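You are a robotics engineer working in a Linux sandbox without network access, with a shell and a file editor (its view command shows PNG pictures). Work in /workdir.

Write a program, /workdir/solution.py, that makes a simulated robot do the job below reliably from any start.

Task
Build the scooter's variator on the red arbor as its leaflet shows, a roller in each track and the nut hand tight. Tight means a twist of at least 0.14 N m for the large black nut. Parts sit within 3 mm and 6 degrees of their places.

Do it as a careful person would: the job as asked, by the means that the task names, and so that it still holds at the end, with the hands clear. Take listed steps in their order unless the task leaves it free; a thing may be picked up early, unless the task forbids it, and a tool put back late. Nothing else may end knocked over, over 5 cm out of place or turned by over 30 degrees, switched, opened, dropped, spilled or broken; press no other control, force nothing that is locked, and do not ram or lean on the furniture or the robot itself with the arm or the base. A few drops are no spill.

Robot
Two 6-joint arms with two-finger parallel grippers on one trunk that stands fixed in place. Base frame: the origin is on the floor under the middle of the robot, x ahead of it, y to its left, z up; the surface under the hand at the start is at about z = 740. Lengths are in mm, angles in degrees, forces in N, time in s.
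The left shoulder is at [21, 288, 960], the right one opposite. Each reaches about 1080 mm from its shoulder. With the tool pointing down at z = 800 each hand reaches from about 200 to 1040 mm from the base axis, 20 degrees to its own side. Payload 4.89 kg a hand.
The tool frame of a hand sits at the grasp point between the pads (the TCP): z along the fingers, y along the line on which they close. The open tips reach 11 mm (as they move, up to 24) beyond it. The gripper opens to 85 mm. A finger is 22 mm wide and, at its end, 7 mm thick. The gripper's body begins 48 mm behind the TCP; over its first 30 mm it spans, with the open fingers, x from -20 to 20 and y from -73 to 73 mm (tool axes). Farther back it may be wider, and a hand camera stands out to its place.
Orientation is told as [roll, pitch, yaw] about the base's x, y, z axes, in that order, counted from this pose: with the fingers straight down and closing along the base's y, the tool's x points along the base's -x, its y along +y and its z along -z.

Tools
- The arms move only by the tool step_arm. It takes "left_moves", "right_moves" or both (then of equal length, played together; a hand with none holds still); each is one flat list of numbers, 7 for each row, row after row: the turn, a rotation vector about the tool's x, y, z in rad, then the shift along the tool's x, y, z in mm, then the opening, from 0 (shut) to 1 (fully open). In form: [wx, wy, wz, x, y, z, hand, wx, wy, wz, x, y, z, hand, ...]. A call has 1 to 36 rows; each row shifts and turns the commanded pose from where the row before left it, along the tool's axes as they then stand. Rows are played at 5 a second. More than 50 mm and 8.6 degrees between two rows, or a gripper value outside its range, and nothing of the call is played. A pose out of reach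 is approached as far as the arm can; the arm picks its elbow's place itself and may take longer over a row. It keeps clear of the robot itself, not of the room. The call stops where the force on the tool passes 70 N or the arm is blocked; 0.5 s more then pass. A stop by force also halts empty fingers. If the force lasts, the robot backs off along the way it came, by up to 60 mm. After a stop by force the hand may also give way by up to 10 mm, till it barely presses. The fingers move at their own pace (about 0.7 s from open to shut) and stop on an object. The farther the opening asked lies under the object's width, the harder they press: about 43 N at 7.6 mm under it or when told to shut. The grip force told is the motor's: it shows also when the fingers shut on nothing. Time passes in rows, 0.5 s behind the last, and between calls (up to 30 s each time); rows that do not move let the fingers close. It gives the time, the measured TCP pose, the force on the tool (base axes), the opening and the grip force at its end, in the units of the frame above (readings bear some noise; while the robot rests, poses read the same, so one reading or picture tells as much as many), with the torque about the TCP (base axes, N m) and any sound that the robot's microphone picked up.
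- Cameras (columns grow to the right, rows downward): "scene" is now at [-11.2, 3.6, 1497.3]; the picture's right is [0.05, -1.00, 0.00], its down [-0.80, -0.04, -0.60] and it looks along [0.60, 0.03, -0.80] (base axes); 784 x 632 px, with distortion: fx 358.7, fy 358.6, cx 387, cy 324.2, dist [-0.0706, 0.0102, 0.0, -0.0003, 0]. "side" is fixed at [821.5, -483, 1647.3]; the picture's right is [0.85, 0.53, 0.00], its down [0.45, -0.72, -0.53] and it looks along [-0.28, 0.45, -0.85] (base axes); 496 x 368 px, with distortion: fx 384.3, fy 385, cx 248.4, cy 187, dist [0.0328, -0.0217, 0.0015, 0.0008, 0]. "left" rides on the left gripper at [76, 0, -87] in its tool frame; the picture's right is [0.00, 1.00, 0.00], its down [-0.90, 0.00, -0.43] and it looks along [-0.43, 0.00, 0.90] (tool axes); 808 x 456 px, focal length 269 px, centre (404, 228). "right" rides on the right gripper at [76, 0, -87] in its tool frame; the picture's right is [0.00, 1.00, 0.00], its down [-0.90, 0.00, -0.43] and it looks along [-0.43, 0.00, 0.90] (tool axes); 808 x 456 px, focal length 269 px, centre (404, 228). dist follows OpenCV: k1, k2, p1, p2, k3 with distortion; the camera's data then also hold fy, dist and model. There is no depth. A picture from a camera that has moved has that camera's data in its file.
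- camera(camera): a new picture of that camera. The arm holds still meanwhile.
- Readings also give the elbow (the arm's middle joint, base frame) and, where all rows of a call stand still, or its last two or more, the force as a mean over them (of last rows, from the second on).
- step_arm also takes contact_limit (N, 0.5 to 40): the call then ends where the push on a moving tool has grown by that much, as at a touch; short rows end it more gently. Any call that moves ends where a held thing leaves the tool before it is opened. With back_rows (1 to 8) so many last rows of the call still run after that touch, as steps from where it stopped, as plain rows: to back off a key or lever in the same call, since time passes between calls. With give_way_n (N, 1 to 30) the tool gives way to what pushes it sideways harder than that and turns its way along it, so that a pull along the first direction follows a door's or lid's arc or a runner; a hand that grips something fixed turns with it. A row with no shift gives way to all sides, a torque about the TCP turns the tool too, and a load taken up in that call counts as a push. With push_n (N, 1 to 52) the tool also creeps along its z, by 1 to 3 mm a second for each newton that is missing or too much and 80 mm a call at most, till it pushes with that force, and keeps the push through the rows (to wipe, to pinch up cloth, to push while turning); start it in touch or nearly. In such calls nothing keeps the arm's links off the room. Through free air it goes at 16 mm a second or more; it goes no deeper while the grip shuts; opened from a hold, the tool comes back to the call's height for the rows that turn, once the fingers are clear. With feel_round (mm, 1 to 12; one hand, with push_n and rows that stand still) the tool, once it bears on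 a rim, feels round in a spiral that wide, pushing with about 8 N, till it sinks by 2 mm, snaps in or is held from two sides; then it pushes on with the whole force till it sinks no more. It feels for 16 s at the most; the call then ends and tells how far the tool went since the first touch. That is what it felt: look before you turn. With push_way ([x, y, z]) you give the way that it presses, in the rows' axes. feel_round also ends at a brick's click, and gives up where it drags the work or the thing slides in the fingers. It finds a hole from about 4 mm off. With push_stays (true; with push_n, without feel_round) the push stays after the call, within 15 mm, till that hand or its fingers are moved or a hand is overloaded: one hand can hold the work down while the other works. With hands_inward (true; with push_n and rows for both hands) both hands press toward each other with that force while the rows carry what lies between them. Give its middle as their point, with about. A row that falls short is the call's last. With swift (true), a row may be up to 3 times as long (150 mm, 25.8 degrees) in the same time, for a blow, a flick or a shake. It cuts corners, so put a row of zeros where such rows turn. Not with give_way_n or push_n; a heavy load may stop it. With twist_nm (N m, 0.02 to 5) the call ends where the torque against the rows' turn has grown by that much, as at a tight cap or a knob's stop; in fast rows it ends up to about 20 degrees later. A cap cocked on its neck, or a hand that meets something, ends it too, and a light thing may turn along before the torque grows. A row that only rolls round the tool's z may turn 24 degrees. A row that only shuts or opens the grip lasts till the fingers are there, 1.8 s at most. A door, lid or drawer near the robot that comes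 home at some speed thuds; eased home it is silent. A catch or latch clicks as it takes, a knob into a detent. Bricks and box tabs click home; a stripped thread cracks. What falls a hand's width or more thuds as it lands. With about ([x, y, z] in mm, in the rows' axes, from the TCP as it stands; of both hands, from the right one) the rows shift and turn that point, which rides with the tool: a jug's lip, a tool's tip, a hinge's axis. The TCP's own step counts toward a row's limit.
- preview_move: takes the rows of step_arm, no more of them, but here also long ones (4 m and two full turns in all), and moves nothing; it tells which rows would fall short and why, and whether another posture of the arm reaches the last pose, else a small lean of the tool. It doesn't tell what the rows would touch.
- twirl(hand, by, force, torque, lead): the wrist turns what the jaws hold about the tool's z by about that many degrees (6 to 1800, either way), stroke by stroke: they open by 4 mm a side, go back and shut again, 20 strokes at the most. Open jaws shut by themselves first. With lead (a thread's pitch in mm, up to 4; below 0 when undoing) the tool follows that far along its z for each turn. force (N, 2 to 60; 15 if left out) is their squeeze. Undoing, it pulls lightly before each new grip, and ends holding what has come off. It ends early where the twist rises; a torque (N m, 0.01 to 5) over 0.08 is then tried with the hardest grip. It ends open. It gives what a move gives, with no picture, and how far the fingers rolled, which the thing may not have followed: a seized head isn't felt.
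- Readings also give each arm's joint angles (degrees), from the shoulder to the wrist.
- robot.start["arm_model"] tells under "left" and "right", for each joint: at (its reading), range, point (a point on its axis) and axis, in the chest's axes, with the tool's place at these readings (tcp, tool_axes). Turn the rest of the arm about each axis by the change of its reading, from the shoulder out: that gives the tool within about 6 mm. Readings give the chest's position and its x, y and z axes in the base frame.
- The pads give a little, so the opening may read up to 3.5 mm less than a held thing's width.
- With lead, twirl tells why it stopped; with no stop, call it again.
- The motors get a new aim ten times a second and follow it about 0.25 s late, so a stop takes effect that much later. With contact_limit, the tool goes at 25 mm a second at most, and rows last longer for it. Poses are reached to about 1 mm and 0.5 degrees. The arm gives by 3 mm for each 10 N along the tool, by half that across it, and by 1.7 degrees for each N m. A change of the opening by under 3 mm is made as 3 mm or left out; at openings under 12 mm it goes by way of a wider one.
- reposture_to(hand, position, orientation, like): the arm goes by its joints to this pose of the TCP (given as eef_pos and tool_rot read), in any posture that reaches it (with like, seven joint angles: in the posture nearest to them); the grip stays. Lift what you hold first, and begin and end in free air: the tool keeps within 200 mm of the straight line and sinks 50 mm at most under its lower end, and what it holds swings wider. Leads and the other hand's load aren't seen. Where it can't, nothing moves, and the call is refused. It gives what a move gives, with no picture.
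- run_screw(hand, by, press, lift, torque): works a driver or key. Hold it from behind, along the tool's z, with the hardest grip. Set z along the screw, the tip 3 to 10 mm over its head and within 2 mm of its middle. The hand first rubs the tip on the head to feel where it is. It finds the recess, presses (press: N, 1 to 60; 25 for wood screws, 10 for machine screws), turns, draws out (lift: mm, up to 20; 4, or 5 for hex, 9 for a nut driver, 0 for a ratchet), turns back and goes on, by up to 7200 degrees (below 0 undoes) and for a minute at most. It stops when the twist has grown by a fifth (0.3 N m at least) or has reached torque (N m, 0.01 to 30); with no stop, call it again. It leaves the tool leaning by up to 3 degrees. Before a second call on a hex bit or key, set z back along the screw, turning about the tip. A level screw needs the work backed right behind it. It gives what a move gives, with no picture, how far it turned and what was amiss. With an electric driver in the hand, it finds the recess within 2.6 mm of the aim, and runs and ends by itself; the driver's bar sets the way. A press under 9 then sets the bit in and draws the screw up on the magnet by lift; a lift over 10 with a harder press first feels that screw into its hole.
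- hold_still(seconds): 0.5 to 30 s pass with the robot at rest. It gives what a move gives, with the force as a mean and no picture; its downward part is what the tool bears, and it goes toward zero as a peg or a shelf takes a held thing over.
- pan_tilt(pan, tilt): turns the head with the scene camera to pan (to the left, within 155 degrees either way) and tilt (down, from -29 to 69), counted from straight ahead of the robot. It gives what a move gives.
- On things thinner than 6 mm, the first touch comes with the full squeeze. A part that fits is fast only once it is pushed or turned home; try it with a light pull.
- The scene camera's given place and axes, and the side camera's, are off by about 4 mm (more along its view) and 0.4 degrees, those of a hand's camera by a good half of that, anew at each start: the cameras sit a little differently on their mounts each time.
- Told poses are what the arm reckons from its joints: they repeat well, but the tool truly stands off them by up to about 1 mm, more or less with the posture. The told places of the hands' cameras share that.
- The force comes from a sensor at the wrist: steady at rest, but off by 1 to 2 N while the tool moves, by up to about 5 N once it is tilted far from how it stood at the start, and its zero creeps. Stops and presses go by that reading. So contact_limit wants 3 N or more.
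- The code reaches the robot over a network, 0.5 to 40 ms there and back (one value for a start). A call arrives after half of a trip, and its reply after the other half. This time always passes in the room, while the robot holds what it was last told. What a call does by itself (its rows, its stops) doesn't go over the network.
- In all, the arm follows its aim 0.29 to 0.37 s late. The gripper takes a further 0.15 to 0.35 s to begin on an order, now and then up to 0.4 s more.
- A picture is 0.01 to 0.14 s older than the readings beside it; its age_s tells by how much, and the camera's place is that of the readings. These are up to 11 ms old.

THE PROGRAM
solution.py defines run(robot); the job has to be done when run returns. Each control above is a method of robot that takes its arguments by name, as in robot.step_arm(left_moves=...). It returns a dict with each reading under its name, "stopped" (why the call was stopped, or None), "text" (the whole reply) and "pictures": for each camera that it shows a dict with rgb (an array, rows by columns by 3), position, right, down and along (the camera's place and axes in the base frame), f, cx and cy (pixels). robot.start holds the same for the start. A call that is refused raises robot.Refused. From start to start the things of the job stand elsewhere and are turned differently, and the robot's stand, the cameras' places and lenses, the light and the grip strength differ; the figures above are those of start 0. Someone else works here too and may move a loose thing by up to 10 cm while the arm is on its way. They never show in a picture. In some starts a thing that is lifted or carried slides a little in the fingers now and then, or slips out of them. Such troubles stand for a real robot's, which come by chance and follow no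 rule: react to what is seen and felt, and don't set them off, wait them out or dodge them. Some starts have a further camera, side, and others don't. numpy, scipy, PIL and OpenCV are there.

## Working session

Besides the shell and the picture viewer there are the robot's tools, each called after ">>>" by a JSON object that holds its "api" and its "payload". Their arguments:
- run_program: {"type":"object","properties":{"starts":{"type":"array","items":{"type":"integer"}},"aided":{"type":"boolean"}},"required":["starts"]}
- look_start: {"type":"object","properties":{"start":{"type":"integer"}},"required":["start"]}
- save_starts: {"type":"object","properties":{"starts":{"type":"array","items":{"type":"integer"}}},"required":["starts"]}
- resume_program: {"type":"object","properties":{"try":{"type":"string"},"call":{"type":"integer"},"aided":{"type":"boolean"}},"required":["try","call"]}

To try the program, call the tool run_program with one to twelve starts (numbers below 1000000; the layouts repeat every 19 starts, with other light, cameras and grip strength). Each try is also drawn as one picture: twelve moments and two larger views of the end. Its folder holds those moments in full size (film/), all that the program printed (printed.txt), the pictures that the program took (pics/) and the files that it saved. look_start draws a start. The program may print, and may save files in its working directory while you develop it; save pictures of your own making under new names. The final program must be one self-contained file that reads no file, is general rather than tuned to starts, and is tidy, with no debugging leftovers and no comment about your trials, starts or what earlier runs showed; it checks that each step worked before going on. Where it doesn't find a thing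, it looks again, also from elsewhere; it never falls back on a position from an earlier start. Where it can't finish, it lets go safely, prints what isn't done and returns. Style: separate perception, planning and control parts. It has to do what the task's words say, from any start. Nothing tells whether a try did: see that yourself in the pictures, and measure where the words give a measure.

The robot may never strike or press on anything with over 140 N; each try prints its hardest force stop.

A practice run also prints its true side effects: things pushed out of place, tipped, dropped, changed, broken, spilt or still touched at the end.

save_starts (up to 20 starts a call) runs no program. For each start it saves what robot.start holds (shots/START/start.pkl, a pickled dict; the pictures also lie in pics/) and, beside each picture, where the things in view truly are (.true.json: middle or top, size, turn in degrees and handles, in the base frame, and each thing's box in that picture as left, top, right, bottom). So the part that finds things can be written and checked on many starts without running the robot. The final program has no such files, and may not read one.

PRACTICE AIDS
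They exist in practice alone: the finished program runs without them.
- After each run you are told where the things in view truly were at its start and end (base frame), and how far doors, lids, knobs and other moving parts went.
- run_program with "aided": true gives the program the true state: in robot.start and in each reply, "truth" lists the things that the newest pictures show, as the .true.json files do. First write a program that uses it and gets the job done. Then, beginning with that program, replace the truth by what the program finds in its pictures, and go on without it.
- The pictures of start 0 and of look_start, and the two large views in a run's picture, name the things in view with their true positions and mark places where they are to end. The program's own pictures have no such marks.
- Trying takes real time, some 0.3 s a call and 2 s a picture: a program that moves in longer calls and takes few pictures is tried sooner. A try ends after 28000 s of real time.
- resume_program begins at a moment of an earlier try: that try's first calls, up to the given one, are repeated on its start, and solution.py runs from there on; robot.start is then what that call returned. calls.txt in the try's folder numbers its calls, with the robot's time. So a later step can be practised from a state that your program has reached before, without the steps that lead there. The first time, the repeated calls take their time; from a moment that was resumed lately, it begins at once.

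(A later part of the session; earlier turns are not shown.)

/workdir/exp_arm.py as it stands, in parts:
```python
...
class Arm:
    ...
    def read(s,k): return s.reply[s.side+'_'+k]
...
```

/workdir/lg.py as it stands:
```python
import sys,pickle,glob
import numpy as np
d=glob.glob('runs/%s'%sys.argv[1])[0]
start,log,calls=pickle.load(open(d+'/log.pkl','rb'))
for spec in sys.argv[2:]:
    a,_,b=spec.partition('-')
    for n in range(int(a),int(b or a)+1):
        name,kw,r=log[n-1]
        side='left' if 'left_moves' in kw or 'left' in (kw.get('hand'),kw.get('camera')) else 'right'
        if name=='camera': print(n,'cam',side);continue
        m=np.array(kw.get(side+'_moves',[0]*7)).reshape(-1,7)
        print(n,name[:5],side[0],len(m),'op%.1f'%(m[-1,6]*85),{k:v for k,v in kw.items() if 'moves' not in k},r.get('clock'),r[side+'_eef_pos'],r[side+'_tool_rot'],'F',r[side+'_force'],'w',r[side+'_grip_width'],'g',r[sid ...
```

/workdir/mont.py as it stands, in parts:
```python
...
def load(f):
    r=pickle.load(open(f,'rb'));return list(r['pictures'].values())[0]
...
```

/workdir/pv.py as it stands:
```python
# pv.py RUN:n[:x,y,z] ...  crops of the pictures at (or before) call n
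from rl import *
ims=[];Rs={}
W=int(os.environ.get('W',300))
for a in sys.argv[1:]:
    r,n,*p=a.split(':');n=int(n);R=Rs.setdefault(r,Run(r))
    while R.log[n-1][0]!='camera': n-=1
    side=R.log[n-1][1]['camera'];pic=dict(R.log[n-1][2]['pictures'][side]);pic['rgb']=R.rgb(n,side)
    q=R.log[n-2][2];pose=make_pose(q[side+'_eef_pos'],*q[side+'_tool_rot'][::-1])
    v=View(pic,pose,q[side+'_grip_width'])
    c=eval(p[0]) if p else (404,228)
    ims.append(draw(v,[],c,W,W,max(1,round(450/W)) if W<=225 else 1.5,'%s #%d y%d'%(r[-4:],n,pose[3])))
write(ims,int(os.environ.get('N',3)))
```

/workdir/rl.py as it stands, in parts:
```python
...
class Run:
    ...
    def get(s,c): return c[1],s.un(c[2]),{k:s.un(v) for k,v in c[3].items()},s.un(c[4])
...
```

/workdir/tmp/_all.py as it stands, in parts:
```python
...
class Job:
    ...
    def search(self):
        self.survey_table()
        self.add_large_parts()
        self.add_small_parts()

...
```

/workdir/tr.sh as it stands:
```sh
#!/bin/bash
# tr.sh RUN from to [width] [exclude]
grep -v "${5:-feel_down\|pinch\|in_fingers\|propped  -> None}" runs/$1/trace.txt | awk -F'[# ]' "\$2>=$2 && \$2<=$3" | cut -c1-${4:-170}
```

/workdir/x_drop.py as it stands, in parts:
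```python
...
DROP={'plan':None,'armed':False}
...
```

```bash
cd /workdir; ./tr.sh 034_start103 70 420 200 zzzz | head -70
```

```text
#72   examine [[682.0, 90.0]] -> <piece [679.9, 92.4, 757.9] y-119.0 l0.0 s0.61 ~ide piece[-0.1, 0.4, -1.1] y-119 t0> 
#79   examine [[685.6, -177.2]] -> <washer [683.4, -176.1, 759.7] y-3.3 l0.0 s0.80 ~ld washer[0.4, -0.1, -0.3] y-85 t0> 
#85   examine [[554.0, -162.0]] -> <roller [553.9, -160.2, 758.3] y5.1 l0.0 s0.70 ~er weight[-0.1, -0.2, -0.7] y5 t90> 
#91   examine [[504.0, -166.0]] -> <roller [504.3, -164.9, 758.2] y5.4 l0.0 s0.72 ~er weight[0.3, 0.1, -0.8] y5 t90> 
#98   examine [[562.0, -230.0]] -> <roller [560.9, -229.6, 759.3] y4.3 l0.0 s0.72 ~er weight[0.9, 0.4, 0.3] y5 t90> 
#104   examine [[512.0, -234.0]] -> <roller [511.3, -233.9, 759.2] y4.4 l0.0 s0.69 ~er weight[1.3, 0.1, 0.2] y5 t90> 
#110   examine [[498.0, -94.0]] -> <roller [498.2, -94.3, 759.3] y3.9 l0.0 s0.69 ~er weight[0.2, 0.7, 0.3] y5 t90> 
#116   examine [[548.0, -90.0]] -> <roller [548.1, -89.9, 759.1] y5.1 l0.0 s0.69 ~er weight[1.1, 0.1, 0.1] y5 t90> 
#122   examine [[490.0, -126.0]] -> <piece [490.7, -125.8, 758.6] y-20.4 l98.1 s0.46 ~ide piece[1.7, -0.8, -0.4] y-175 t100> 
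#129   examine [[756.0, 38.0]] -> <piece [755.9, 38.0, 748.8] y133.7 l0.1 s0.62 ~ide piece[0.9, 0.0, -0.2] y133 t0> 
#136   examine [[882.0, -206.0]] -> <nut [881.7, -205.6, 746.5] y26.5 l0.0 s0.67> 
#143   examine [[692.0, -280.0]] -> <sleeve [692.6, -281.0, 751.3] y3.4 l90.0 s0.50 ~ve sleeve[0.6, 0.0, 0.3] y6 t90> 
#151   examine [[755.9, 38.0, 748.8]] -> <piece [755.9, 38.1, 748.7] y133.8 l0.1 s0.60 ~ide piece[0.9, 0.1, -0.3] y133 t0> 
#151 pick [{r [755.9, 38.1, 769.8, 43.8, 0.0] w14/28 c0.3 f0}]
#158   feel_down [769.8] -> 0.3 [755.2, 37.8, 770.1, 44.0, 0.0, -0.1] F[-0.4, -0.1, -0.4] w28.4
#159   pinch [14.0] -> True 
#161   in_fingers  -> <piece [755.5, 38.0, 748.8] y134.0 l0.1 s0.72 ~ide piece[0.5, 0.0, -0.2] y134 t0> w14.4 in tool [-0.4, -0.0, 21.3]
#162 put_down [0]
#164   feel_down [767.1] -> 2.7 [495.3, 38.3, 769.8, 34.0, 0.0, 0.0] F[0.3, -0.5, 0.0] w14.4
#175   examine [[679.9, 92.4, 757.9]] -> <piece [679.9, 92.5, 757.8] y-119.2 l0.0 s0.59 ~ide piece[-0.1, 0.5, -1.2] y-119 t0> 
#175 pick [{l [683.4, 98.8, 777.6, -119.2, -20.0] w19/33 c1.5 f0}]
#183   feel_down [777.7] -> 1.3 [683.2, 99.4, 779.0, -119.1, -20.3, 0.0] F[-0.7, -2.5, 0.5] w33.2
#184   pinch [19.0] -> True 
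#186   in_fingers  -> <piece [679.7, 92.7, 758.0] y-119.1 l0.0 s0.56 ~ide piece[-0.3, 0.7, -1.0] y-119 t0> w18.8 in tool [0.3, 0.3, 22.2]
#187 put_down [0]
#189   feel_down [766.7] -> 2.1 [468.5, 124.5, 768.8, -19.1, -20.4, 0.0] F[0.1, 0.5, 0.4] w18.8
#199   examine [[557.3, 226.8, 756.8]] -> <face [556.9, 226.1, 756.3] y0.1 l0.2 s0.88 ~lley face[-0.1, 0.1, -0.7] y11 t0> 
#199 pick [{l [556.9, 226.2, 791.0, -10.9, -0.0] w30/44 c0.0 f0}]
#206   feel_down [791.0] -> -0.7 [556.8, 225.5, 790.3, -10.8, -0.2, -0.3] F[-0.2, -1.0, 0.3] w44.0
#207   pinch [29.5] -> True 
#209   in_fingers  -> <face [556.6, 225.6, 756.2] y179.2 l0.2 s0.86 ~lley face[-0.4, 0.6, -0.8] y11 t0> w29.2 in tool [0.2, 0.1, 34.4]
#211   STOP stopped in row 12 (left hand): the held thing left the tool; the commanded pose is now the measured one
#212 SETBACK a part has slipped out of the fingers
#222   caught_on_post  -> None 
#229   read_stack  -> [] []
#244   read_stack  -> [] []
#244   stray_on_stack  -> None 
#244 survey_table []
#285   fallen_part [face] -> <face [668.0, 183.7, 765.9] y32.7 l13.2 s0.22> 
#293   examine [[658.8, 255.9, 756.8]] -> <face [657.6, 256.4, 767.0] y-2.5 l2.3 s0.56> 
#293 pick [{l [657.0, 255.1, 801.7, -3.6, -0.8] w30/44 c0.0 f0}]
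#299   feel_down [801.7] -> 0.4 [657.1, 255.8, 802.1, -3.5, -0.8, 1.9] F[-0.6, -0.3, -0.1] w44.0
#300   pinch [29.5] -> False (29.5, 10, 0.0) w20.0 g0.1 F[-0.8, -0.5, -0.4]
#302 SETBACK the fingers did not get hold of the pulley face
#309   examine [[657.6, 256.4, 767.0]] -> <face [657.7, 256.8, 767.6] y-41.6 l2.2 s0.60> 
#309 pick [{l [657.0, 255.6, 802.3, -21.3, -0.4] w30/44 c0.0 f0}]
#315   feel_down [802.3] -> 0.1 [657.4, 256.2, 802.4, -21.3, -0.7, 2.2] F[0.2, -0.2, 0.5] w44.0
#316   pinch [29.5] -> False (29.5, 10, 0.0) w19.2 g0.0 F[0.1, -0.1, 0.7]
#318 SETBACK the fingers did not get hold of the pulley face
#325   examine [[657.7, 256.8, 767.6]] -> <face [657.9, 256.5, 767.5] y-49.3 l1.3 s0.61> 
#325 pick [{l [657.6, 255.8, 802.3, 21.1, -0.8] w30/44 c0.0 f0}]
#331   feel_down [802.3] -> -0.3 [658.1, 257.7, 802.0, 21.2, -0.9, 0.9] F[-1.0, 0.6, 0.0] w43.2
#332   pinch [29.5] -> False (29.5, 10, 0.0) w19.2 g0.1 F[-0.9, 0.1, 0.1]
#334 SETBACK the fingers did not get hold of the pulley face
#341   examine [[657.9, 256.5, 767.5]] -> <face [657.8, 256.8, 767.5] y-18.9 l1.4 s0.60> 
#341 pick [{l [657.4, 256.1, 802.2, -38.5, 0.2] w30/44 c0.1 f0}]
#347   feel_down [802.3] -> -0.5 [657.7, 256.8, 801.8, -38.6, 0.4, 1.1] F[-0.5, 0.0, 0.7] w43.6
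#348   pinch [29.5] -> False (29.5, 10, 0.0) w19.6 g0.1 F[0.1, 0.3, 0.2]
#350 SETBACK the fingers did not get hold of the pulley face
#357   examine [[657.8, 256.8, 767.5]] -> <face [657.9, 257.1, 767.4] y-10.5 l0.9 s0.59> 
#357 pick [{l [657.4, 256.7, 802.1, 39.8, -0.9] w30/44 c0.1 f0}]
#363   feel_down [802.1] -> -0.4 [658.3, 256.9, 801.7, 39.9, -0.8, -0.1] F[-0.4, -0.3, 0.4] w43.6
#364   pinch [29.5] -> False (29.5, 10, 0.0) w19.6 g0.0 F[-0.2, -0.7, 0.4]
#366 SETBACK the fingers did not get hold of the pulley face
#373   examine [[657.9, 257.1, 767.4]] -> <face [657.9, 257.1, 767.6] y-50.2 l0.9 s0.58> 
#373 pick [{l [657.6, 256.6, 802.3, -54.6, 0.3] w30/44 c0.2 f0}]
#381   feel_down [802.3] -> -0.8 [657.9, 257.0, 801.5, -54.4, 0.2, 0.7] F[0.5, 0.3, 0.5] w43.2
#382   pinch [29.5] -> False (29.5, 10, 0.0) w19.2 g0.0 F[0.6, 0.2, 0.2]
#384 SETBACK the fingers did not get hold of the pulley face
#391   examine [[657.9, 257.1, 767.6]] -> <face [657.7, 257.1, 767.5] y-16.6 l0.5 s0.59> 
```

```bash
cd /workdir && ./tr.sh 034_start106 200 330 200 | head -40;  ./tr.sh 034_start117 180 330 200 | head -30; cat t23.py
```

```text
#205   examine [[757.2, -173.6, 758.5]] -> <shim [756.9, -173.8, 759.0] y-2.1 l0.0 s0.74 ~pper shim[-0.1, 0.2, -1.0] y-78 t0> 
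#205 pick [{r [756.9, -173.8, 779.0, 2.9, 0.0] w30/40 c0.7 f0}]
#220 DROP copper shim 1 [721.6, -117.1, 864.4, 4.3, 0.1, -0.2]
#221 SETBACK a part has slipped out of the fingers
#228   read_stack  -> [] []
#240   read_stack  -> [] []
#240   stray_on_stack  -> None 
#240 survey_table []
#288   examine [[757.0, -172.6]] -> None 
#294   examine [[777.7, -274.0]] -> <washer [776.9, -275.1, 761.3] y-1.1 l0.0 s0.67 ~ld washer[-1.1, -0.1, 1.3] y-78 t0> 
#302   examine [[672.0, -76.0]] -> None 
#309   examine [[630.0, -82.0]] -> None 
#318   examine [[726.0, -34.0]] -> None 
#326   examine [[612.0, -68.0]] -> None 
#181   examine [[757.8, -199.9, 759.0]] -> <shim [757.8, -200.1, 759.0] y2.5 l0.0 s0.66 ~pper shim[0.8, -0.1, -1.0] y-81 t0> 
#181 pick [{r [757.8, -200.1, 779.0, 9.5, 0.0] w30/40 c0.7 f0}]
#197 DROP copper shim 16 [619.4, -64.7, 920.7, 22.3, -0.5, -0.2]
#198 SETBACK a part has slipped out of the fingers
#205   read_stack  -> [] []
#217   read_stack  -> [] []
#217   stray_on_stack  -> None 
#217 survey_table []
#263   examine [[759.1, -200.4]] -> None 
#269   examine [[775.1, -302.6]] -> <washer [772.9, -301.7, 761.5] y-0.5 l0.0 s0.63 ~ld washer[-0.1, 0.3, 1.5] y-81 t0> 
#277   examine [[582.0, -8.0]] -> None 
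#284   examine [[748.0, -160.0]] -> None 
#292   examine [[610.0, -104.0]] -> None 
#301   examine [[1026.0, -346.0]] -> None 
#310   examine [[1052.0, -324.0]] -> None 
#318   examine [[648.0, -428.0]] -> None 
#318 survey_table []
from rl import *

R=Run(sys.argv[1]);n=int(sys.argv[2])
print([c[0] for c in R.calls if c[1]=='Survey'])
_,a,_,_=R.call(n,'Survey')
sv=Survey(a[0])
_,b,_,_=R.call(n-30,'read_stack')
st=b[0]
board=Survey(R.get([c for c in R.calls if c[1]=='Survey'][0])[1][0]).board()
known=[*st.things,board]
known+=sv.large_parts([s for s in LARGE if not st.parts[s]],known)
cl=sv.clutter(known)
spots=sv.small_spots(known)
t=sv.mosaic([body for thing in known for body in tall_bodies(thing)])
im=np.clip(np.dstack([t[...,2]+t[...,1]+t[...,0],t[...,2],t[...,2]+t[...,1]])*70+150,0,255).astype(np.uint8)
im2=np.dstack([sv.bare*120,sv.table*80,np.clip(cl-TABLE,0,255)]).astype(np.uint8)
ims=[]
for i in(im,im2):
    i=cv2.resize(i,None,fx=2,fy=2)[::-1,::-1].copy()
    for s in spots:
        r,c=cells(s.place);p=(i.shape[1]-2*int(c),i.shape[0]-2*int(r))
        cv2.circle(i,p,14,(0,255,255),1);cv2.putText(i,'%.1f %.1f'%(s.merit,s.hue[0]),(p[0]+14,p[1]),0,0.4,(0,0,255) if len(ims)==0 else (255,255,255),1)
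    ims.append(i)
cv2.imwrite('tmp/a.png',ims[0]);cv2.imwrite('tmp/b.png',cv2.resize(ims[1],None,fx=.6,fy=.6))
for s in sorted(spots,key=lambda s:-s.merit): print(s.place,s.hue.round(2),round(s.merit,1))
```

```bash
cd /workdir && W=330 N=3 python3 pv.py 034_start103:209 034_start103:290 034_start103:293 034_start103:298 034_start106:288 034_start117:284; python3 lg.py 034_start103 206-213 | cut -c1-200; python3 - <<'E'
import pickle
start,log,_=pickle.load(open('runs/034_start103/log.pkl','rb'))
last=None
for n,(name,kw,r) in enumerate(log):
    for t in r.get('truth') or []:
        if 'face' in t['name'] or 'plate' in t['name']:
            s=(t['name'],t['centre'],t['tilt'],t.get('size'))
            last=last or {}
            if last.get(s[0])!=s: print(n+1,s)
            last[s[0]]=s
E
sed -n 60,175p src/c_shapes.py
```

```text
206 step_ l 15 op43.5 {'contact_limit': 4.5} 350.2 [556.8, 225.5, 790.3] [-0.3, -0.2, -10.8] F [-0.2, -1.0, 0.3] w 44.0 g 0.0  
207 step_ l 3 op19.5 {} 352.0 [556.7, 225.6, 790.5] [-0.3, -0.2, -10.8] F [0.2, -0.6, 0.5] w 29.2 g 43.3  
208 step_ l 1 op19.5 {} 352.9 [556.7, 225.7, 790.6] [-0.3, -0.2, -10.8] F [0.6, -0.5, 0.5] w 29.2 g 42.7  
209 cam left
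210 step_ l 2 op19.5 {} 354.1 [556.6, 225.8, 810.7] [-0.3, -0.2, -10.8] F [-0.5, -0.5, -2.0] w 29.2 g 42.7  
211 step_ l 12 op19.5 {} 357.0 [644.0, 65.8, 942.6] [-0.1, -0.3, -15.8] F [-0.4, -0.2, 0.7] w 19.2 g 0.1 stopped in row 12 (left hand): the held thing left the tool; the commanded pose is now the 
212 step_ l 3 op19.5 {} 358.3 [643.9, 65.9, 942.5] [-0.2, -0.3, -15.7] F [-0.5, -0.4, 0.8] w 19.2 g 0.1  
213 step_ l 1 op19.5 {} 359.2 [643.8, 65.9, 953.3] [-0.2, -0.4, -15.7] F [-0.2, -0.6, 0.2] w 19.2 g 0.1  
5 ('vaned pulley face', [557.0, 226.0, 757.0], 0, [112.0, 112.0, 34.0])
5 ('notched ramp plate', [720.0, 236.0, 746.0], 0, [102.0, 100.0, 12.0])
209 ('vaned pulley face', [557.0, 225.0, 757.0], 0, [112.0, 112.0, 34.0])
class Rest:
    """A way to lie on a level surface: the axes, the middle's height and the period of the yaw."""
    axes: np.ndarray
    height: float
    period: float


class Shape:
    """A kind of part.  Its pieces stand on z = 0; its own frame lies at half its height.

    The first of its rests is the one in which it is mounted.
    """

    def __init__(self, name, radius, height, period, *pieces, rests=None):
        self.name, self.radius, self.height, self.round = name, radius, height, period == 0
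        self.pieces = pieces
        self.edges = carried(np.vstack([p.edges for p in pieces]), np.eye(3), -UP * height / 2)
        self.hull = np.vstack([circle(radius * k / 3, z * height / 2, 14)[:, :3] for k in (0.3, 1, 2, 3) for z in (-1, 1)])
        self.rests = rests or [Rest(np.eye(3), height / 2, period)]

    def holds(self, points):
        x, y, z = np.moveaxis(points + UP * self.height / 2, -1, 0)
        return np.any([p.holds(x, y, z) for p in self.pieces if p.holds], axis=0)

    def hides(self, points, eye):
        """Which points this shape hides from an eye, all in its own frame."""
        rays = unit(eye - points)
        nearest = -(points * rays).sum(axis=1)
        span = np.hypot(self.radius, self.height / 2)
        begin = np.maximum(nearest - span, 0.6)
        steps = begin[:, None] + np.linspace(0, 1, 40) ** 1.5 * np.maximum(nearest + span - begin, 0)[:, None]
        return self.holds(points[:, None] + steps[..., None] * rays[:, None]).any(axis=1)

    def outline_from(self, eye):
        """The edges and contours that an eye in the shape's frame sees."""
        lines = [self.edges]
        for radius, foot, top in (w for p in self.pieces for w in p.walls):
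            if np.hypot(*eye[:2]) > 1.5 * radius:
                spread = np.degrees(np.arccos(radius / np.hypot(*eye[:2])))
                for side in (-1, 1):
                    at = radius * heading(bearing(eye) + side * spread) - UP * self.height / 2
                    lines.append(line(at + foot * UP, at + top * UP))
        outline = np.vstack(lines)
        end_on = np.abs((unit(eye - outline[:, :3]) * outline[:, 3:]).sum(axis=1)) > 0.95
        return outline[~end_on & ~self.hides(outline[:, :3], eye)]


def ring(name, radius, bore, height):
    return Shape(name, radius, height, 0, lathe([(bore, 0), (radius, 0), (radius, height), (bore, height)]))


def round_about(radii_and_angles, angles):
    return np.array([r * heading(a + b)[:2] for a in angles for r, b in radii_and_angles])


def oblong(x, y):
    return np.array([(x, y), (-x, y), (-x, -y), (x, -y)], float)


def u_form(back, half_width):
    return [(-back, -half_width), (7, -half_width), (7, -2.2), (-0.4, -2.2),
            (-0.4, 2.2), (7, 2.2), (7, half_width), (-back, half_width)]


RIBS = (0, 120, 240)
TRACKS = (30, 90, 150, 210, 270, 330)
BEDS = [(x, y, 0) for x in (-95.5, -45.5) for y in (-70, 0, 70)]
PEGS = [(82.3, 75, 18.5), (82.3, -28.5, 18.5)]
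BOARD_EDGES = loop(oblong(123.5, 109.5), 10, step=6)
NOTCH = [(50.7, -7.7), (38.4, -10.2), (38.4, 10.2), (50.7, 7.7)]

ARBOR = Shape(
    "arbor", 95, 142.3, 90,
    prism(oblong(66.7, 66.7), 0, 10, upright_edges=False, step=6),
    lathe([(0, 10), (18.5, 10), (18.5, 35.4), (7, 35.4), (7, 122), (6, 122), (6, 141.3), (5, 142.3), (0, 142.3)],
          rims=[(18.5, 35.4)], step=3),
    markings([circle(5, 142.3, 0.7)]),
    *[unmarked(prism(circle(6, 0)[:, :2] + bolt, 10, 14)) for bolt in oblong(57, 57)])
BOARD = Shape(
    "roller board", 166, 25, 360,
    prism(oblong(123.5, 109.5), 0, 10, upright_edges=False, step=6),
    *[unmarked(prism(oblong(1.5, 100) + [rail, 0], 9, 11.5)) for rail in (-104, -87, -54, -37)],
    *[unmarked(prism(circle(r, 0)[:, :2] + peg[:2], 9, top)) for peg in PEGS for r, top in ((9, peg[2]), (5.5, 25))])
FACE = Shape(
    "pulley face", 56, 33.6, 0,
    lathe([(7.4, 0), (50, 0), (50, 10), (56, 10), (56, 13), (15, 27), (15, 33.6), (7.4, 33.6)],
          rims=[(56, 13), (15, 33.6), (7.4, 33.6)], step=2.5))
CUP = Shape(
    "roller cup", 56, 40, 120,
    lathe([(12.1, 0), (18, 0), (56, 11), (56, 29), (52.5, 29), (52.5, 15), (18, 7), (18, 26), (12.1, 26)],
          rims=[(56, 29), (52.5, 29), (18, 26), (12.1, 26)], step=4),
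    markings([line([24, y, 18], [48, y, 23.2], 4) for y in (-9.9, -8.1, 8.1, 9.9)], TRACKS),
    markings([line([r, y, 26], [r, y, 39], 1.5) for r, y in ((43.6, 1.4), (43.6, -1.4), (50, 1.4), (50, -1.4))]
             + [line([43.8, y, 39.5], [49.8, y, 39.5], 1) for y in (-1.3, 1.3)], RIBS))
PLATE = Shape(
    "ramp plate", 51, 11.6, 120,
    prism(round_about(NOTCH + [(50.7, a) for a in np.linspace(7.7, 112.3, 24)[1:-1]], RIBS), 0, 2.5,
          upright_edges=False),
    lathe([(7.65, 2.5), (13, 2.5), (13, 11.6), (7.65, 11.6)], rims=[(13, 11.6), (7.65, 11.6)]))
GEAR = Shape(
    "starter gear", 28, 10, 360 / 22,
    prism(round_about([(24.6, -5.3), (27.9, -3.1), (27.9, 3.1), (24.6, 5.3)], np.arange(22) * 360 / 22),
          0, 10, bore=7.5, upright_edges=False))
SHIM = ring("copper shim", 15.3, 8.2, 2)
WASHER = ring("gold washer", 13.3, 6.8, 3)
SLEEVE = Shape(
    "drive sleeve", 11.7, 30, 0,
    lathe([(7.9, 0), (10.7, 0), (11.7, 1), (11.7, 29), (10.7, 30), (7.9, 30)],
          rims=[(7.9, 0), (11.4, 0.3), (11.4, 29.7), (7.9, 30)]),
    rests=[Rest(np.eye(3), 15, 0), Rest(turn("x", 90), 11.4, 180)])
ROLLER = Shape(
    "roller", 9, 14, 0,
    lathe([(3, 0), (7.7, 0), (8.7, 1), (8.7, 13), (7.7, 14), (3, 14)],
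          rims=[(6.1, 0), (8.35, 0.3), (8.35, 13.7), (6.1, 14)]),
    rests=[Rest(turn("x", 90), 9, 180), Rest(np.eye(3), 7, 0)])
NUT = Shape(
```

View /workdir/tmp/a.png

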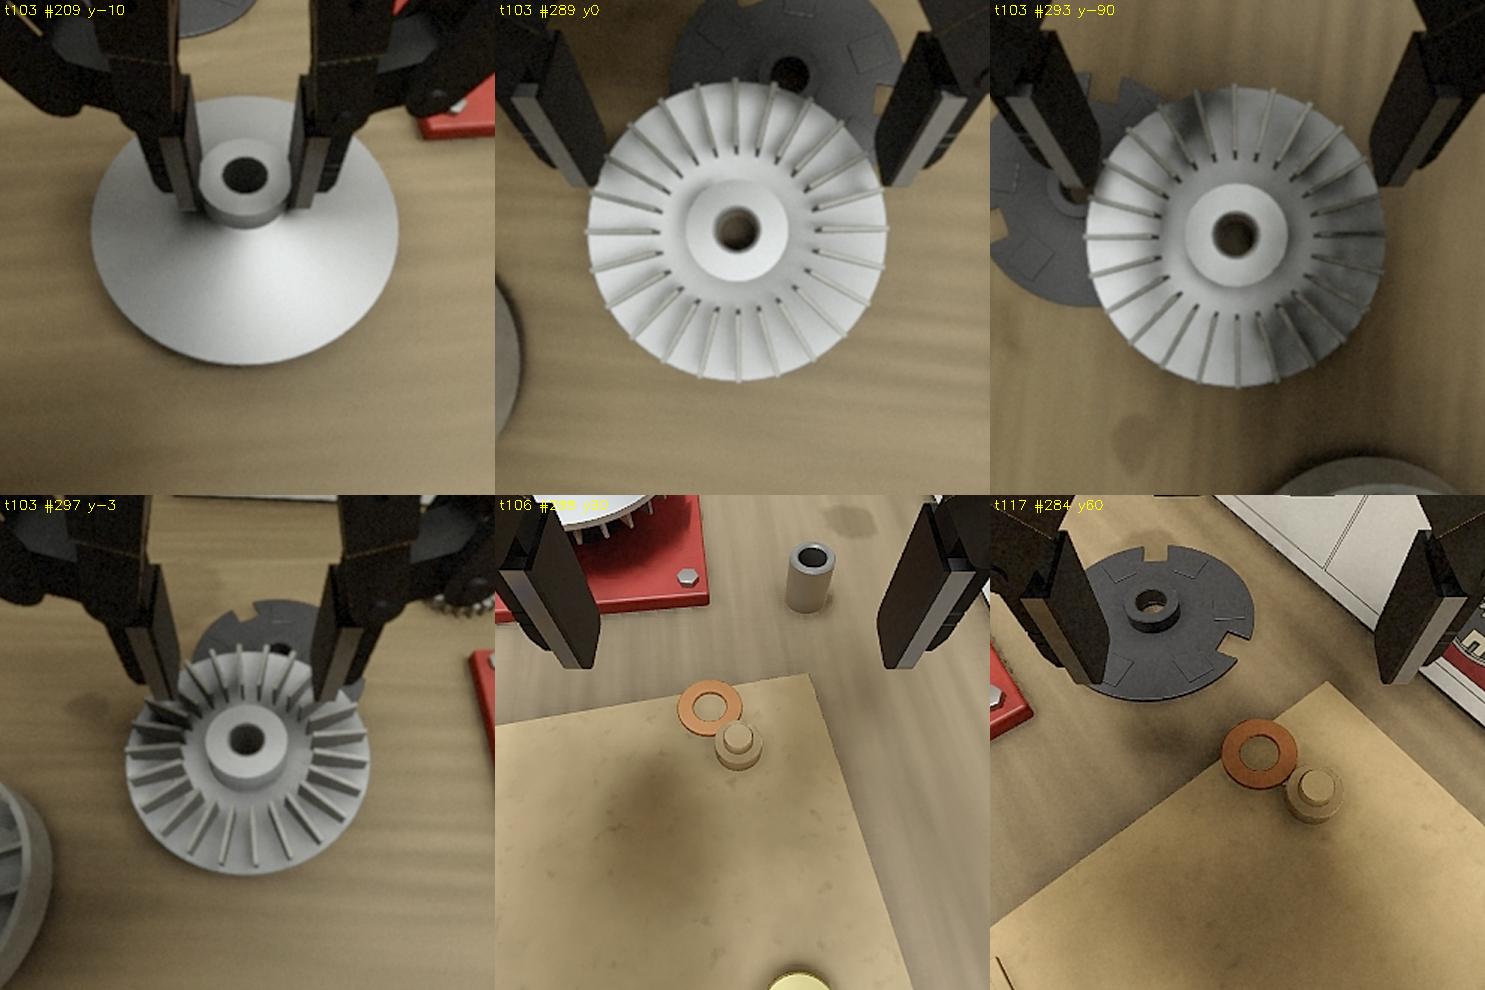

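```bash
cd /workdir && cat sl2.py; python3 sl2.py 020 022 023 024 025 026 027 028 032 034 2>&1 | cut -c1-230
```

```text
# real slips: where, and where the thing came to lie
import sys,glob,pickle,re,numpy as np
for d in sorted(sum((glob.glob('runs/%s*'%a) for a in sys.argv[1:]),[])):
    try: start,log,*_=pickle.load(open(d+'/log.pkl','rb'))
    except Exception: continue
    T=open(d+'/trace.txt').read()
    m=re.search(r'<arbor \[(.*?)\]',T)
    if not m: continue
    arb=np.array(eval(m.group(1)))
    for m in re.finditer(r'#(\d+) SETBACK (?:the|a) (.*?) has slipped.*',T):
        n=int(m.group(1));name=m.group(2)
        if re.search(r'#(%d|%d) DROP'%(n-1,n-2),T): continue
        kw,r=log[n-1][1:];side='left' if 'left_moves' in kw else 'right'
        p=np.array(r[side+'_eef_pos'])
        before=[l[2].get('truth') for l in log[:n] if l[0]=='camera'][-1] or []
        seen={}
        for l in [l for l in log[n:] if l[0]=='camera'][:8]:
            for t in l[2].get('truth') or []:
                if t['name'].endswith(name) and not any(b['name']==t['name'] and np.linalg.norm(np.array(b['centre'])-t['centre'])<4 for b in before): seen.setdefault(tuple(np.round(np.array(t['centre'])/9)),t)
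        ts=sorted(seen.values(),key=lambda t:np.linalg.norm(t['centre']-p))[:1]
        print(d[5:],n,name,'hand r%.0f z%.0f'%(np.hypot(*(p-arb)[:2]),p[2]),['r%.0f z%d t%d'%(np.hypot(*(t['centre']-arb)[:2]),t['centre'][2],t['tilt']) for t in ts])
022_start0 213 pulley face hand r182 z811 []
022_start1 188 pulley face hand r189 z811 []
023_start11 190 pulley face hand r159 z894 ['r183 z757 t0']
024_start14 317 drive sleeve hand r230 z842 ['r310 z751 t90']
024_start14 937 nut hand r138 z854 []
024_start15 261 pulley face hand r175 z877 []
024_start15 433 roller cup hand r347 z806 ['r344 z760 t0']
024_start15 492 roller cup hand r279 z842 ['r339 z760 t0']
024_start15 761 roller hand r79 z907 []
024_start16 459 roller hand r75 z908 []
025_start13 191 pulley face hand r184 z812 []
025_start19 172 slide piece hand r153 z840 ['r111 z749 t90']
025_start19 493 roller cup hand r261 z841 []
025_start22 638 roller hand r134 z887 []
025_start5 266 copper shim hand r2 z878 ['r0 z811 t0']
026_start6 292 part hand r10 z940 []
027_start100 191 part hand r156 z813 []
027_start100 570 part hand r228 z865 []
027_start102 828 part hand r371 z787 []
027_start103 375 part hand r262 z846 []
027_start103 462 part hand r348 z841 []
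027_start103 726 part hand r150 z853 []
027_start105 175 part hand r2 z940 []
027_start105 274 part hand r3 z939 []
027_start105 369 part hand r4 z942 []
027_start108 557 part hand r221 z840 []
027_start108 943 part hand r441 z787 []
027_start109 175 part hand r164 z812 []
028_start105 324 part hand r135 z882 []
028_start110 552 part hand r2 z895 []
028_start110 752 part hand r144 z858 []
028_start111 310 part hand r215 z791 []
028_start114 343 part hand r173 z803 []
028_start114 408 part hand r173 z870 []
028_start116 342 part hand r146 z856 []
032_start111 171 part hand r149 z877 []
034_start103 212 part hand r1 z942 []
```

```bash
cd /workdir && cat > sl2.py <<'E'
# real slips: where, and where the thing came to lie
import sys,glob,pickle,re,numpy as np,collections
cnt=collections.Counter();sl=collections.Counter();rows=[]
for d in sorted(sum((glob.glob('runs/%s*'%a) for a in sys.argv[1:]),[])):
    try: start,log,*_=pickle.load(open(d+'/log.pkl','rb'))
    except Exception: continue
    T=open(d+'/trace.txt').read()
    m=re.search(r'<arbor \[(.*?)\]',T)
    if not m: continue
    arb=np.array(eval(m.group(1)))
    for k in re.findall(r'in_fingers  -> <(\w+)',T): cnt[k]+=1
    for m in re.finditer(r'#(\d+) SETBACK (?:the|a) (.*?) has (slipped|slid).*',T):
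        n=int(m.group(1))
        if re.search(r'#(%d|%d) DROP'%(n-1,n-2),T): continue
        f=re.findall(r'#(\d+)   in_fingers  -> <(\w+) \[(.*?)\].*? w([\d.]+)',T[:m.start()])
        if not f: continue
        n0,name,p0,w=f[-1];p0=np.array(eval(p0));sl[name]+=1
        kw,r=log[n-1][1:];side='left' if 'left_moves' in kw or kw.get('camera')=='left' else 'right'
        p=np.array([l[2] for l in log[:n] if l[0]!='camera'][-1][side+'_eef_pos'])
        before=[l[2].get('truth') for l in log[:n] if l[0]=='camera'][-1] or []
        seen={}
        for l in [l for l in log[n:] if l[0]=='camera'][:16]:
            for t in l[2].get('truth') or []:
                if name in t['name'] and (name not in('roller','piece') or 'cup' not in t['name'] and not any(b['name']==t['name'] and np.linalg.norm(np.array(b['centre'])-t['centre'])<4 and np.linalg.norm(b['centre']-p0)>4 for b in before)): seen.setdefault(tuple(np.round(np.array(t['centre'])/9)),t)
        ts=sorted(seen.values(),key=lambda t:np.linalg.norm(t['centre']-p))[:1]
        rows.append('%-7s%s #%d+%d %s w%s hand went %.0f z%.0f '%(name,d[5:],int(n0),n-int(n0),m.group(3),w,np.hypot(*(p-p0)[:2]),p[2])+str(['from pick %.0f r%.0f z%d t%d'%(np.hypot(*(t['centre']-p0)[:2]),np.hypot(*(t['centre']-arb)[:2]),t['centre'][2],t['tilt']) for t in ts]))
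print('\n'.join(sorted(rows)));print({k:'%d/%d'%(sl[k],v) for k,v in cnt.items()})
E
python3 sl2.py 020 022 023 024 025 026 027 028 032 034 2>&1 | cut -c1-230
```

```text
cup    024_start15 #431+2 slipped w36.0 hand went 1 z806 ['from pick 10 r344 z760 t0']
cup    024_start15 #489+3 slipped w36.0 hand went 65 z842 ['from pick 5 r339 z760 t0']
cup    025_start19 #490+3 slipped w35.2 hand went 59 z841 ['from pick 1 r322 z760 t0']
face   022_start0 #211+2 slipped w30.7 hand went 1 z811 ['from pick 1 r182 z757 t0']
face   022_start1 #186+2 slipped w30.8 hand went 1 z811 ['from pick 0 r189 z757 t0']
face   023_start11 #187+3 slipped w28.8 hand went 23 z894 ['from pick 6 r183 z757 t0']
face   024_start15 #258+3 slipped w28.7 hand went 10 z877 ['from pick 1 r185 z757 t0']
face   025_start13 #189+2 slipped w28.3 hand went 1 z812 ['from pick 1 r184 z757 t0']
face   026_start6 #289+3 slipped w30.8 hand went 78 z940 ['from pick 54 r128 z765 t9']
face   027_start105 #172+3 slipped w29.2 hand went 125 z940 ['from pick 124 r184 z763 t7']
face   027_start105 #271+3 slipped w29.6 hand went 185 z939 ['from pick 88 r151 z757 t0']
face   027_start105 #366+3 slipped w28.4 hand went 147 z942 []
face   027_start109 #173+2 slipped w28.9 hand went 1 z812 ['from pick 6 r161 z757 t0']
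face   032_start111 #168+3 slipped w28.8 hand went 39 z877 ['from pick 13 r184 z757 t0']
face   034_start103 #209+3 slipped w29.2 hand went 182 z942 []
nut    024_start14 #934+3 slipped w18.9 hand went 28 z854 []
nut    027_start102 #826+2 slipped w18.7 hand went 0 z787 []
nut    027_start108 #941+2 slipped w18.7 hand went 0 z787 []
nut    028_start110 #749+3 slipped w18.6 hand went 99 z858 []
piece  025_start19 #169+3 slipped w14.4 hand went 72 z840 ['from pick 50 r111 z749 t90']
plate  028_start110 #544+8 slipped w24.7 hand went 225 z895 ['from pick 224 r1 z847 t0']
roller 023_start5 #354+4 slid w14.0 hand went 140 z881 ['from pick 142 r30 z831 t90']
roller 023_start5 #513+4 slid w14.0 hand went 312 z879 ['from pick 364 r198 z749 t90']
roller 023_start5 #551+4 slid w14.0 hand went 315 z880 ['from pick 342 r198 z749 t90']
roller 024_start15 #758+3 slipped w13.9 hand went 210 z907 ['from pick 201 r91 z747 t180']
roller 024_start16 #456+3 slipped w14.0 hand went 235 z908 ['from pick 361 r312 z749 t90']
roller 025_start22 #635+3 slipped w14.1 hand went 188 z887 ['from pick 353 r31 z856 t90']
roller 027_start100 #567+3 slipped w14.0 hand went 76 z865 ['from pick 39 r279 z757 t180']
roller 027_start103 #616+2 slid w14.0 hand went 1 z803 ['from pick 126 r162 z749 t90']
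roller 027_start103 #723+3 slipped w14.0 hand went 119 z853 ['from pick 58 r215 z758 t11']
roller 027_start108 #554+3 slipped w14.1 hand went 58 z840 []
roller 028_start114 #341+2 slipped w14.0 hand went 0 z803 ['from pick 7 r179 z760 t81']
roller 028_start114 #405+3 slipped w14.0 hand went 70 z870 ['from pick 260 r32 z856 t90']
roller 028_start116 #339+3 slipped w14.0 hand went 47 z856 []
shim   025_start5 #249+17 slipped w30.4 hand went 181 z878 ['from pick 182 r0 z811 t0']
shim   028_start111 #308+2 slipped w28.0 hand went 1 z791 ['from pick 9 r224 z751 t180']
sleeve 024_start14 #314+3 slipped w22.0 hand went 66 z842 ['from pick 26 r310 z751 t90']
sleeve 027_start100 #188+3 slipped w24.1 hand went 163 z813 ['from pick 161 r154 z755 t0']
sleeve 027_start103 #372+3 slipped w22.0 hand went 135 z846 ['from pick 74 r326 z751 t90']
sleeve 027_start103 #459+3 slipped w22.4 hand went 41 z841 ['from pick 57 r344 z751 t90']
sleeve 028_start105 #321+3 slipped w22.0 hand went 228 z882 ['from pick 252 r166 z751 t90']
{'washer': '0/40', 'shim': '2/75', 'piece': '1/410', 'nut': '4/74', 'face': '12/88', 'sleeve': '5/98', 'cup': '3/58', 'roller': '13/341', 'plate': '1/49', 'gear': '0/38'}
```

```bash
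cd /workdir && cat way.py; python3 way.py 034_start103:211; grep "find_fixtures" runs/034_start103/trace.txt | cut -c1-200;  python3 way.py 027_start105:174;  grep "find_fixtures" runs/027_start105/trace.txt | cut -c1-200
```

```text
# way.py RUN n : the commanded way of a call, relative to the arbor
import sys,pickle,re,numpy as np
from scipy.spatial.transform import Rotation as Ro
for a in sys.argv[1:]:
    r,n=a.split(':');n=int(n)
    start,log,_=pickle.load(open('runs/%s/log.pkl'%r,'rb'));arb=np.array(eval(re.search(r'<arbor \[(.*?)\]',open('runs/%s/trace.txt'%r).read()).group(1)))
    name,kw,q=log[n-1];s='left' if 'left_moves' in kw else 'right';b=next(l[2] for l in log[n-2::-1] if l[0]!='camera')
    p=np.array(b[s+'_eef_pos']);A=Ro.from_euler('ZYX',b[s+'_tool_rot'][::-1],degrees=True).as_matrix()@np.diag([-1.,1,-1]);o=['%d/%d'%(np.hypot(*(p-arb)[:2]),p[2])]
    for m in np.reshape(kw[s+'_moves'],(-1,7)):
        p=p+A@m[3:6];A=A@Ro.from_rotvec(m[:3]).as_matrix();o.append('%d/%d'%(np.hypot(*(p-arb)[:2]),p[2]))
    e=np.array(q[s+'_eef_pos']);print(a,' '.join(o),'| end %d/%d'%(np.hypot(*(e-arb)[:2]),e[2]),'w',b[s+'_grip_width'],'g',b[s+'_grip_force'],'F',b[s+'_force'],'dt %.1f'%(q['clock']-b['clock']),(q['stopped'] or '')[:18])
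034_start103:211 181/810 181/836 162/855 149/874 136/894 123/913 110/933 84/947 58/947 32/947 6/947 0/947 0/941 | end 0/942 w 29.2 g 42.7 F [-0.5, -0.5, -2.0] dt 2.9 stopped in row 12 
#59   find_fixtures  -> None [<arbor [643.5, 66.3, 810.7] y-6.0 l0.0 s0.76> <arbor [643.6, 66.6, 812.1] y-6.0 l0.0 s0.74> <board [601.1, -156.1, 752.5] y5.1 l0.0 s0.82> <face [557.3, 226.8, 756.8] y-1
027_start105:174 124/810 124/825 125/841 125/856 125/872 125/887 125/903 114/912 103/920 92/929 76/932 59/932 43/932 26/933 15/940 0/940 0/940 | end 1/940 w 29.2 g 27.5 F [0.9, 0.0, -2.0] dt 3.5 stopped in row 16 
#59   find_fixtures  -> None [<arbor [617.0, 21.7, 810.6] y3.3 l0.0 s0.71> <arbor [616.8, 22.5, 811.2] y3.4 l0.0 s0.68> <board [676.5, -210.1, 752.9] y3.4 l0.2 s0.75> <face [737.9, 57.7, 755.3] y-1.9 
```

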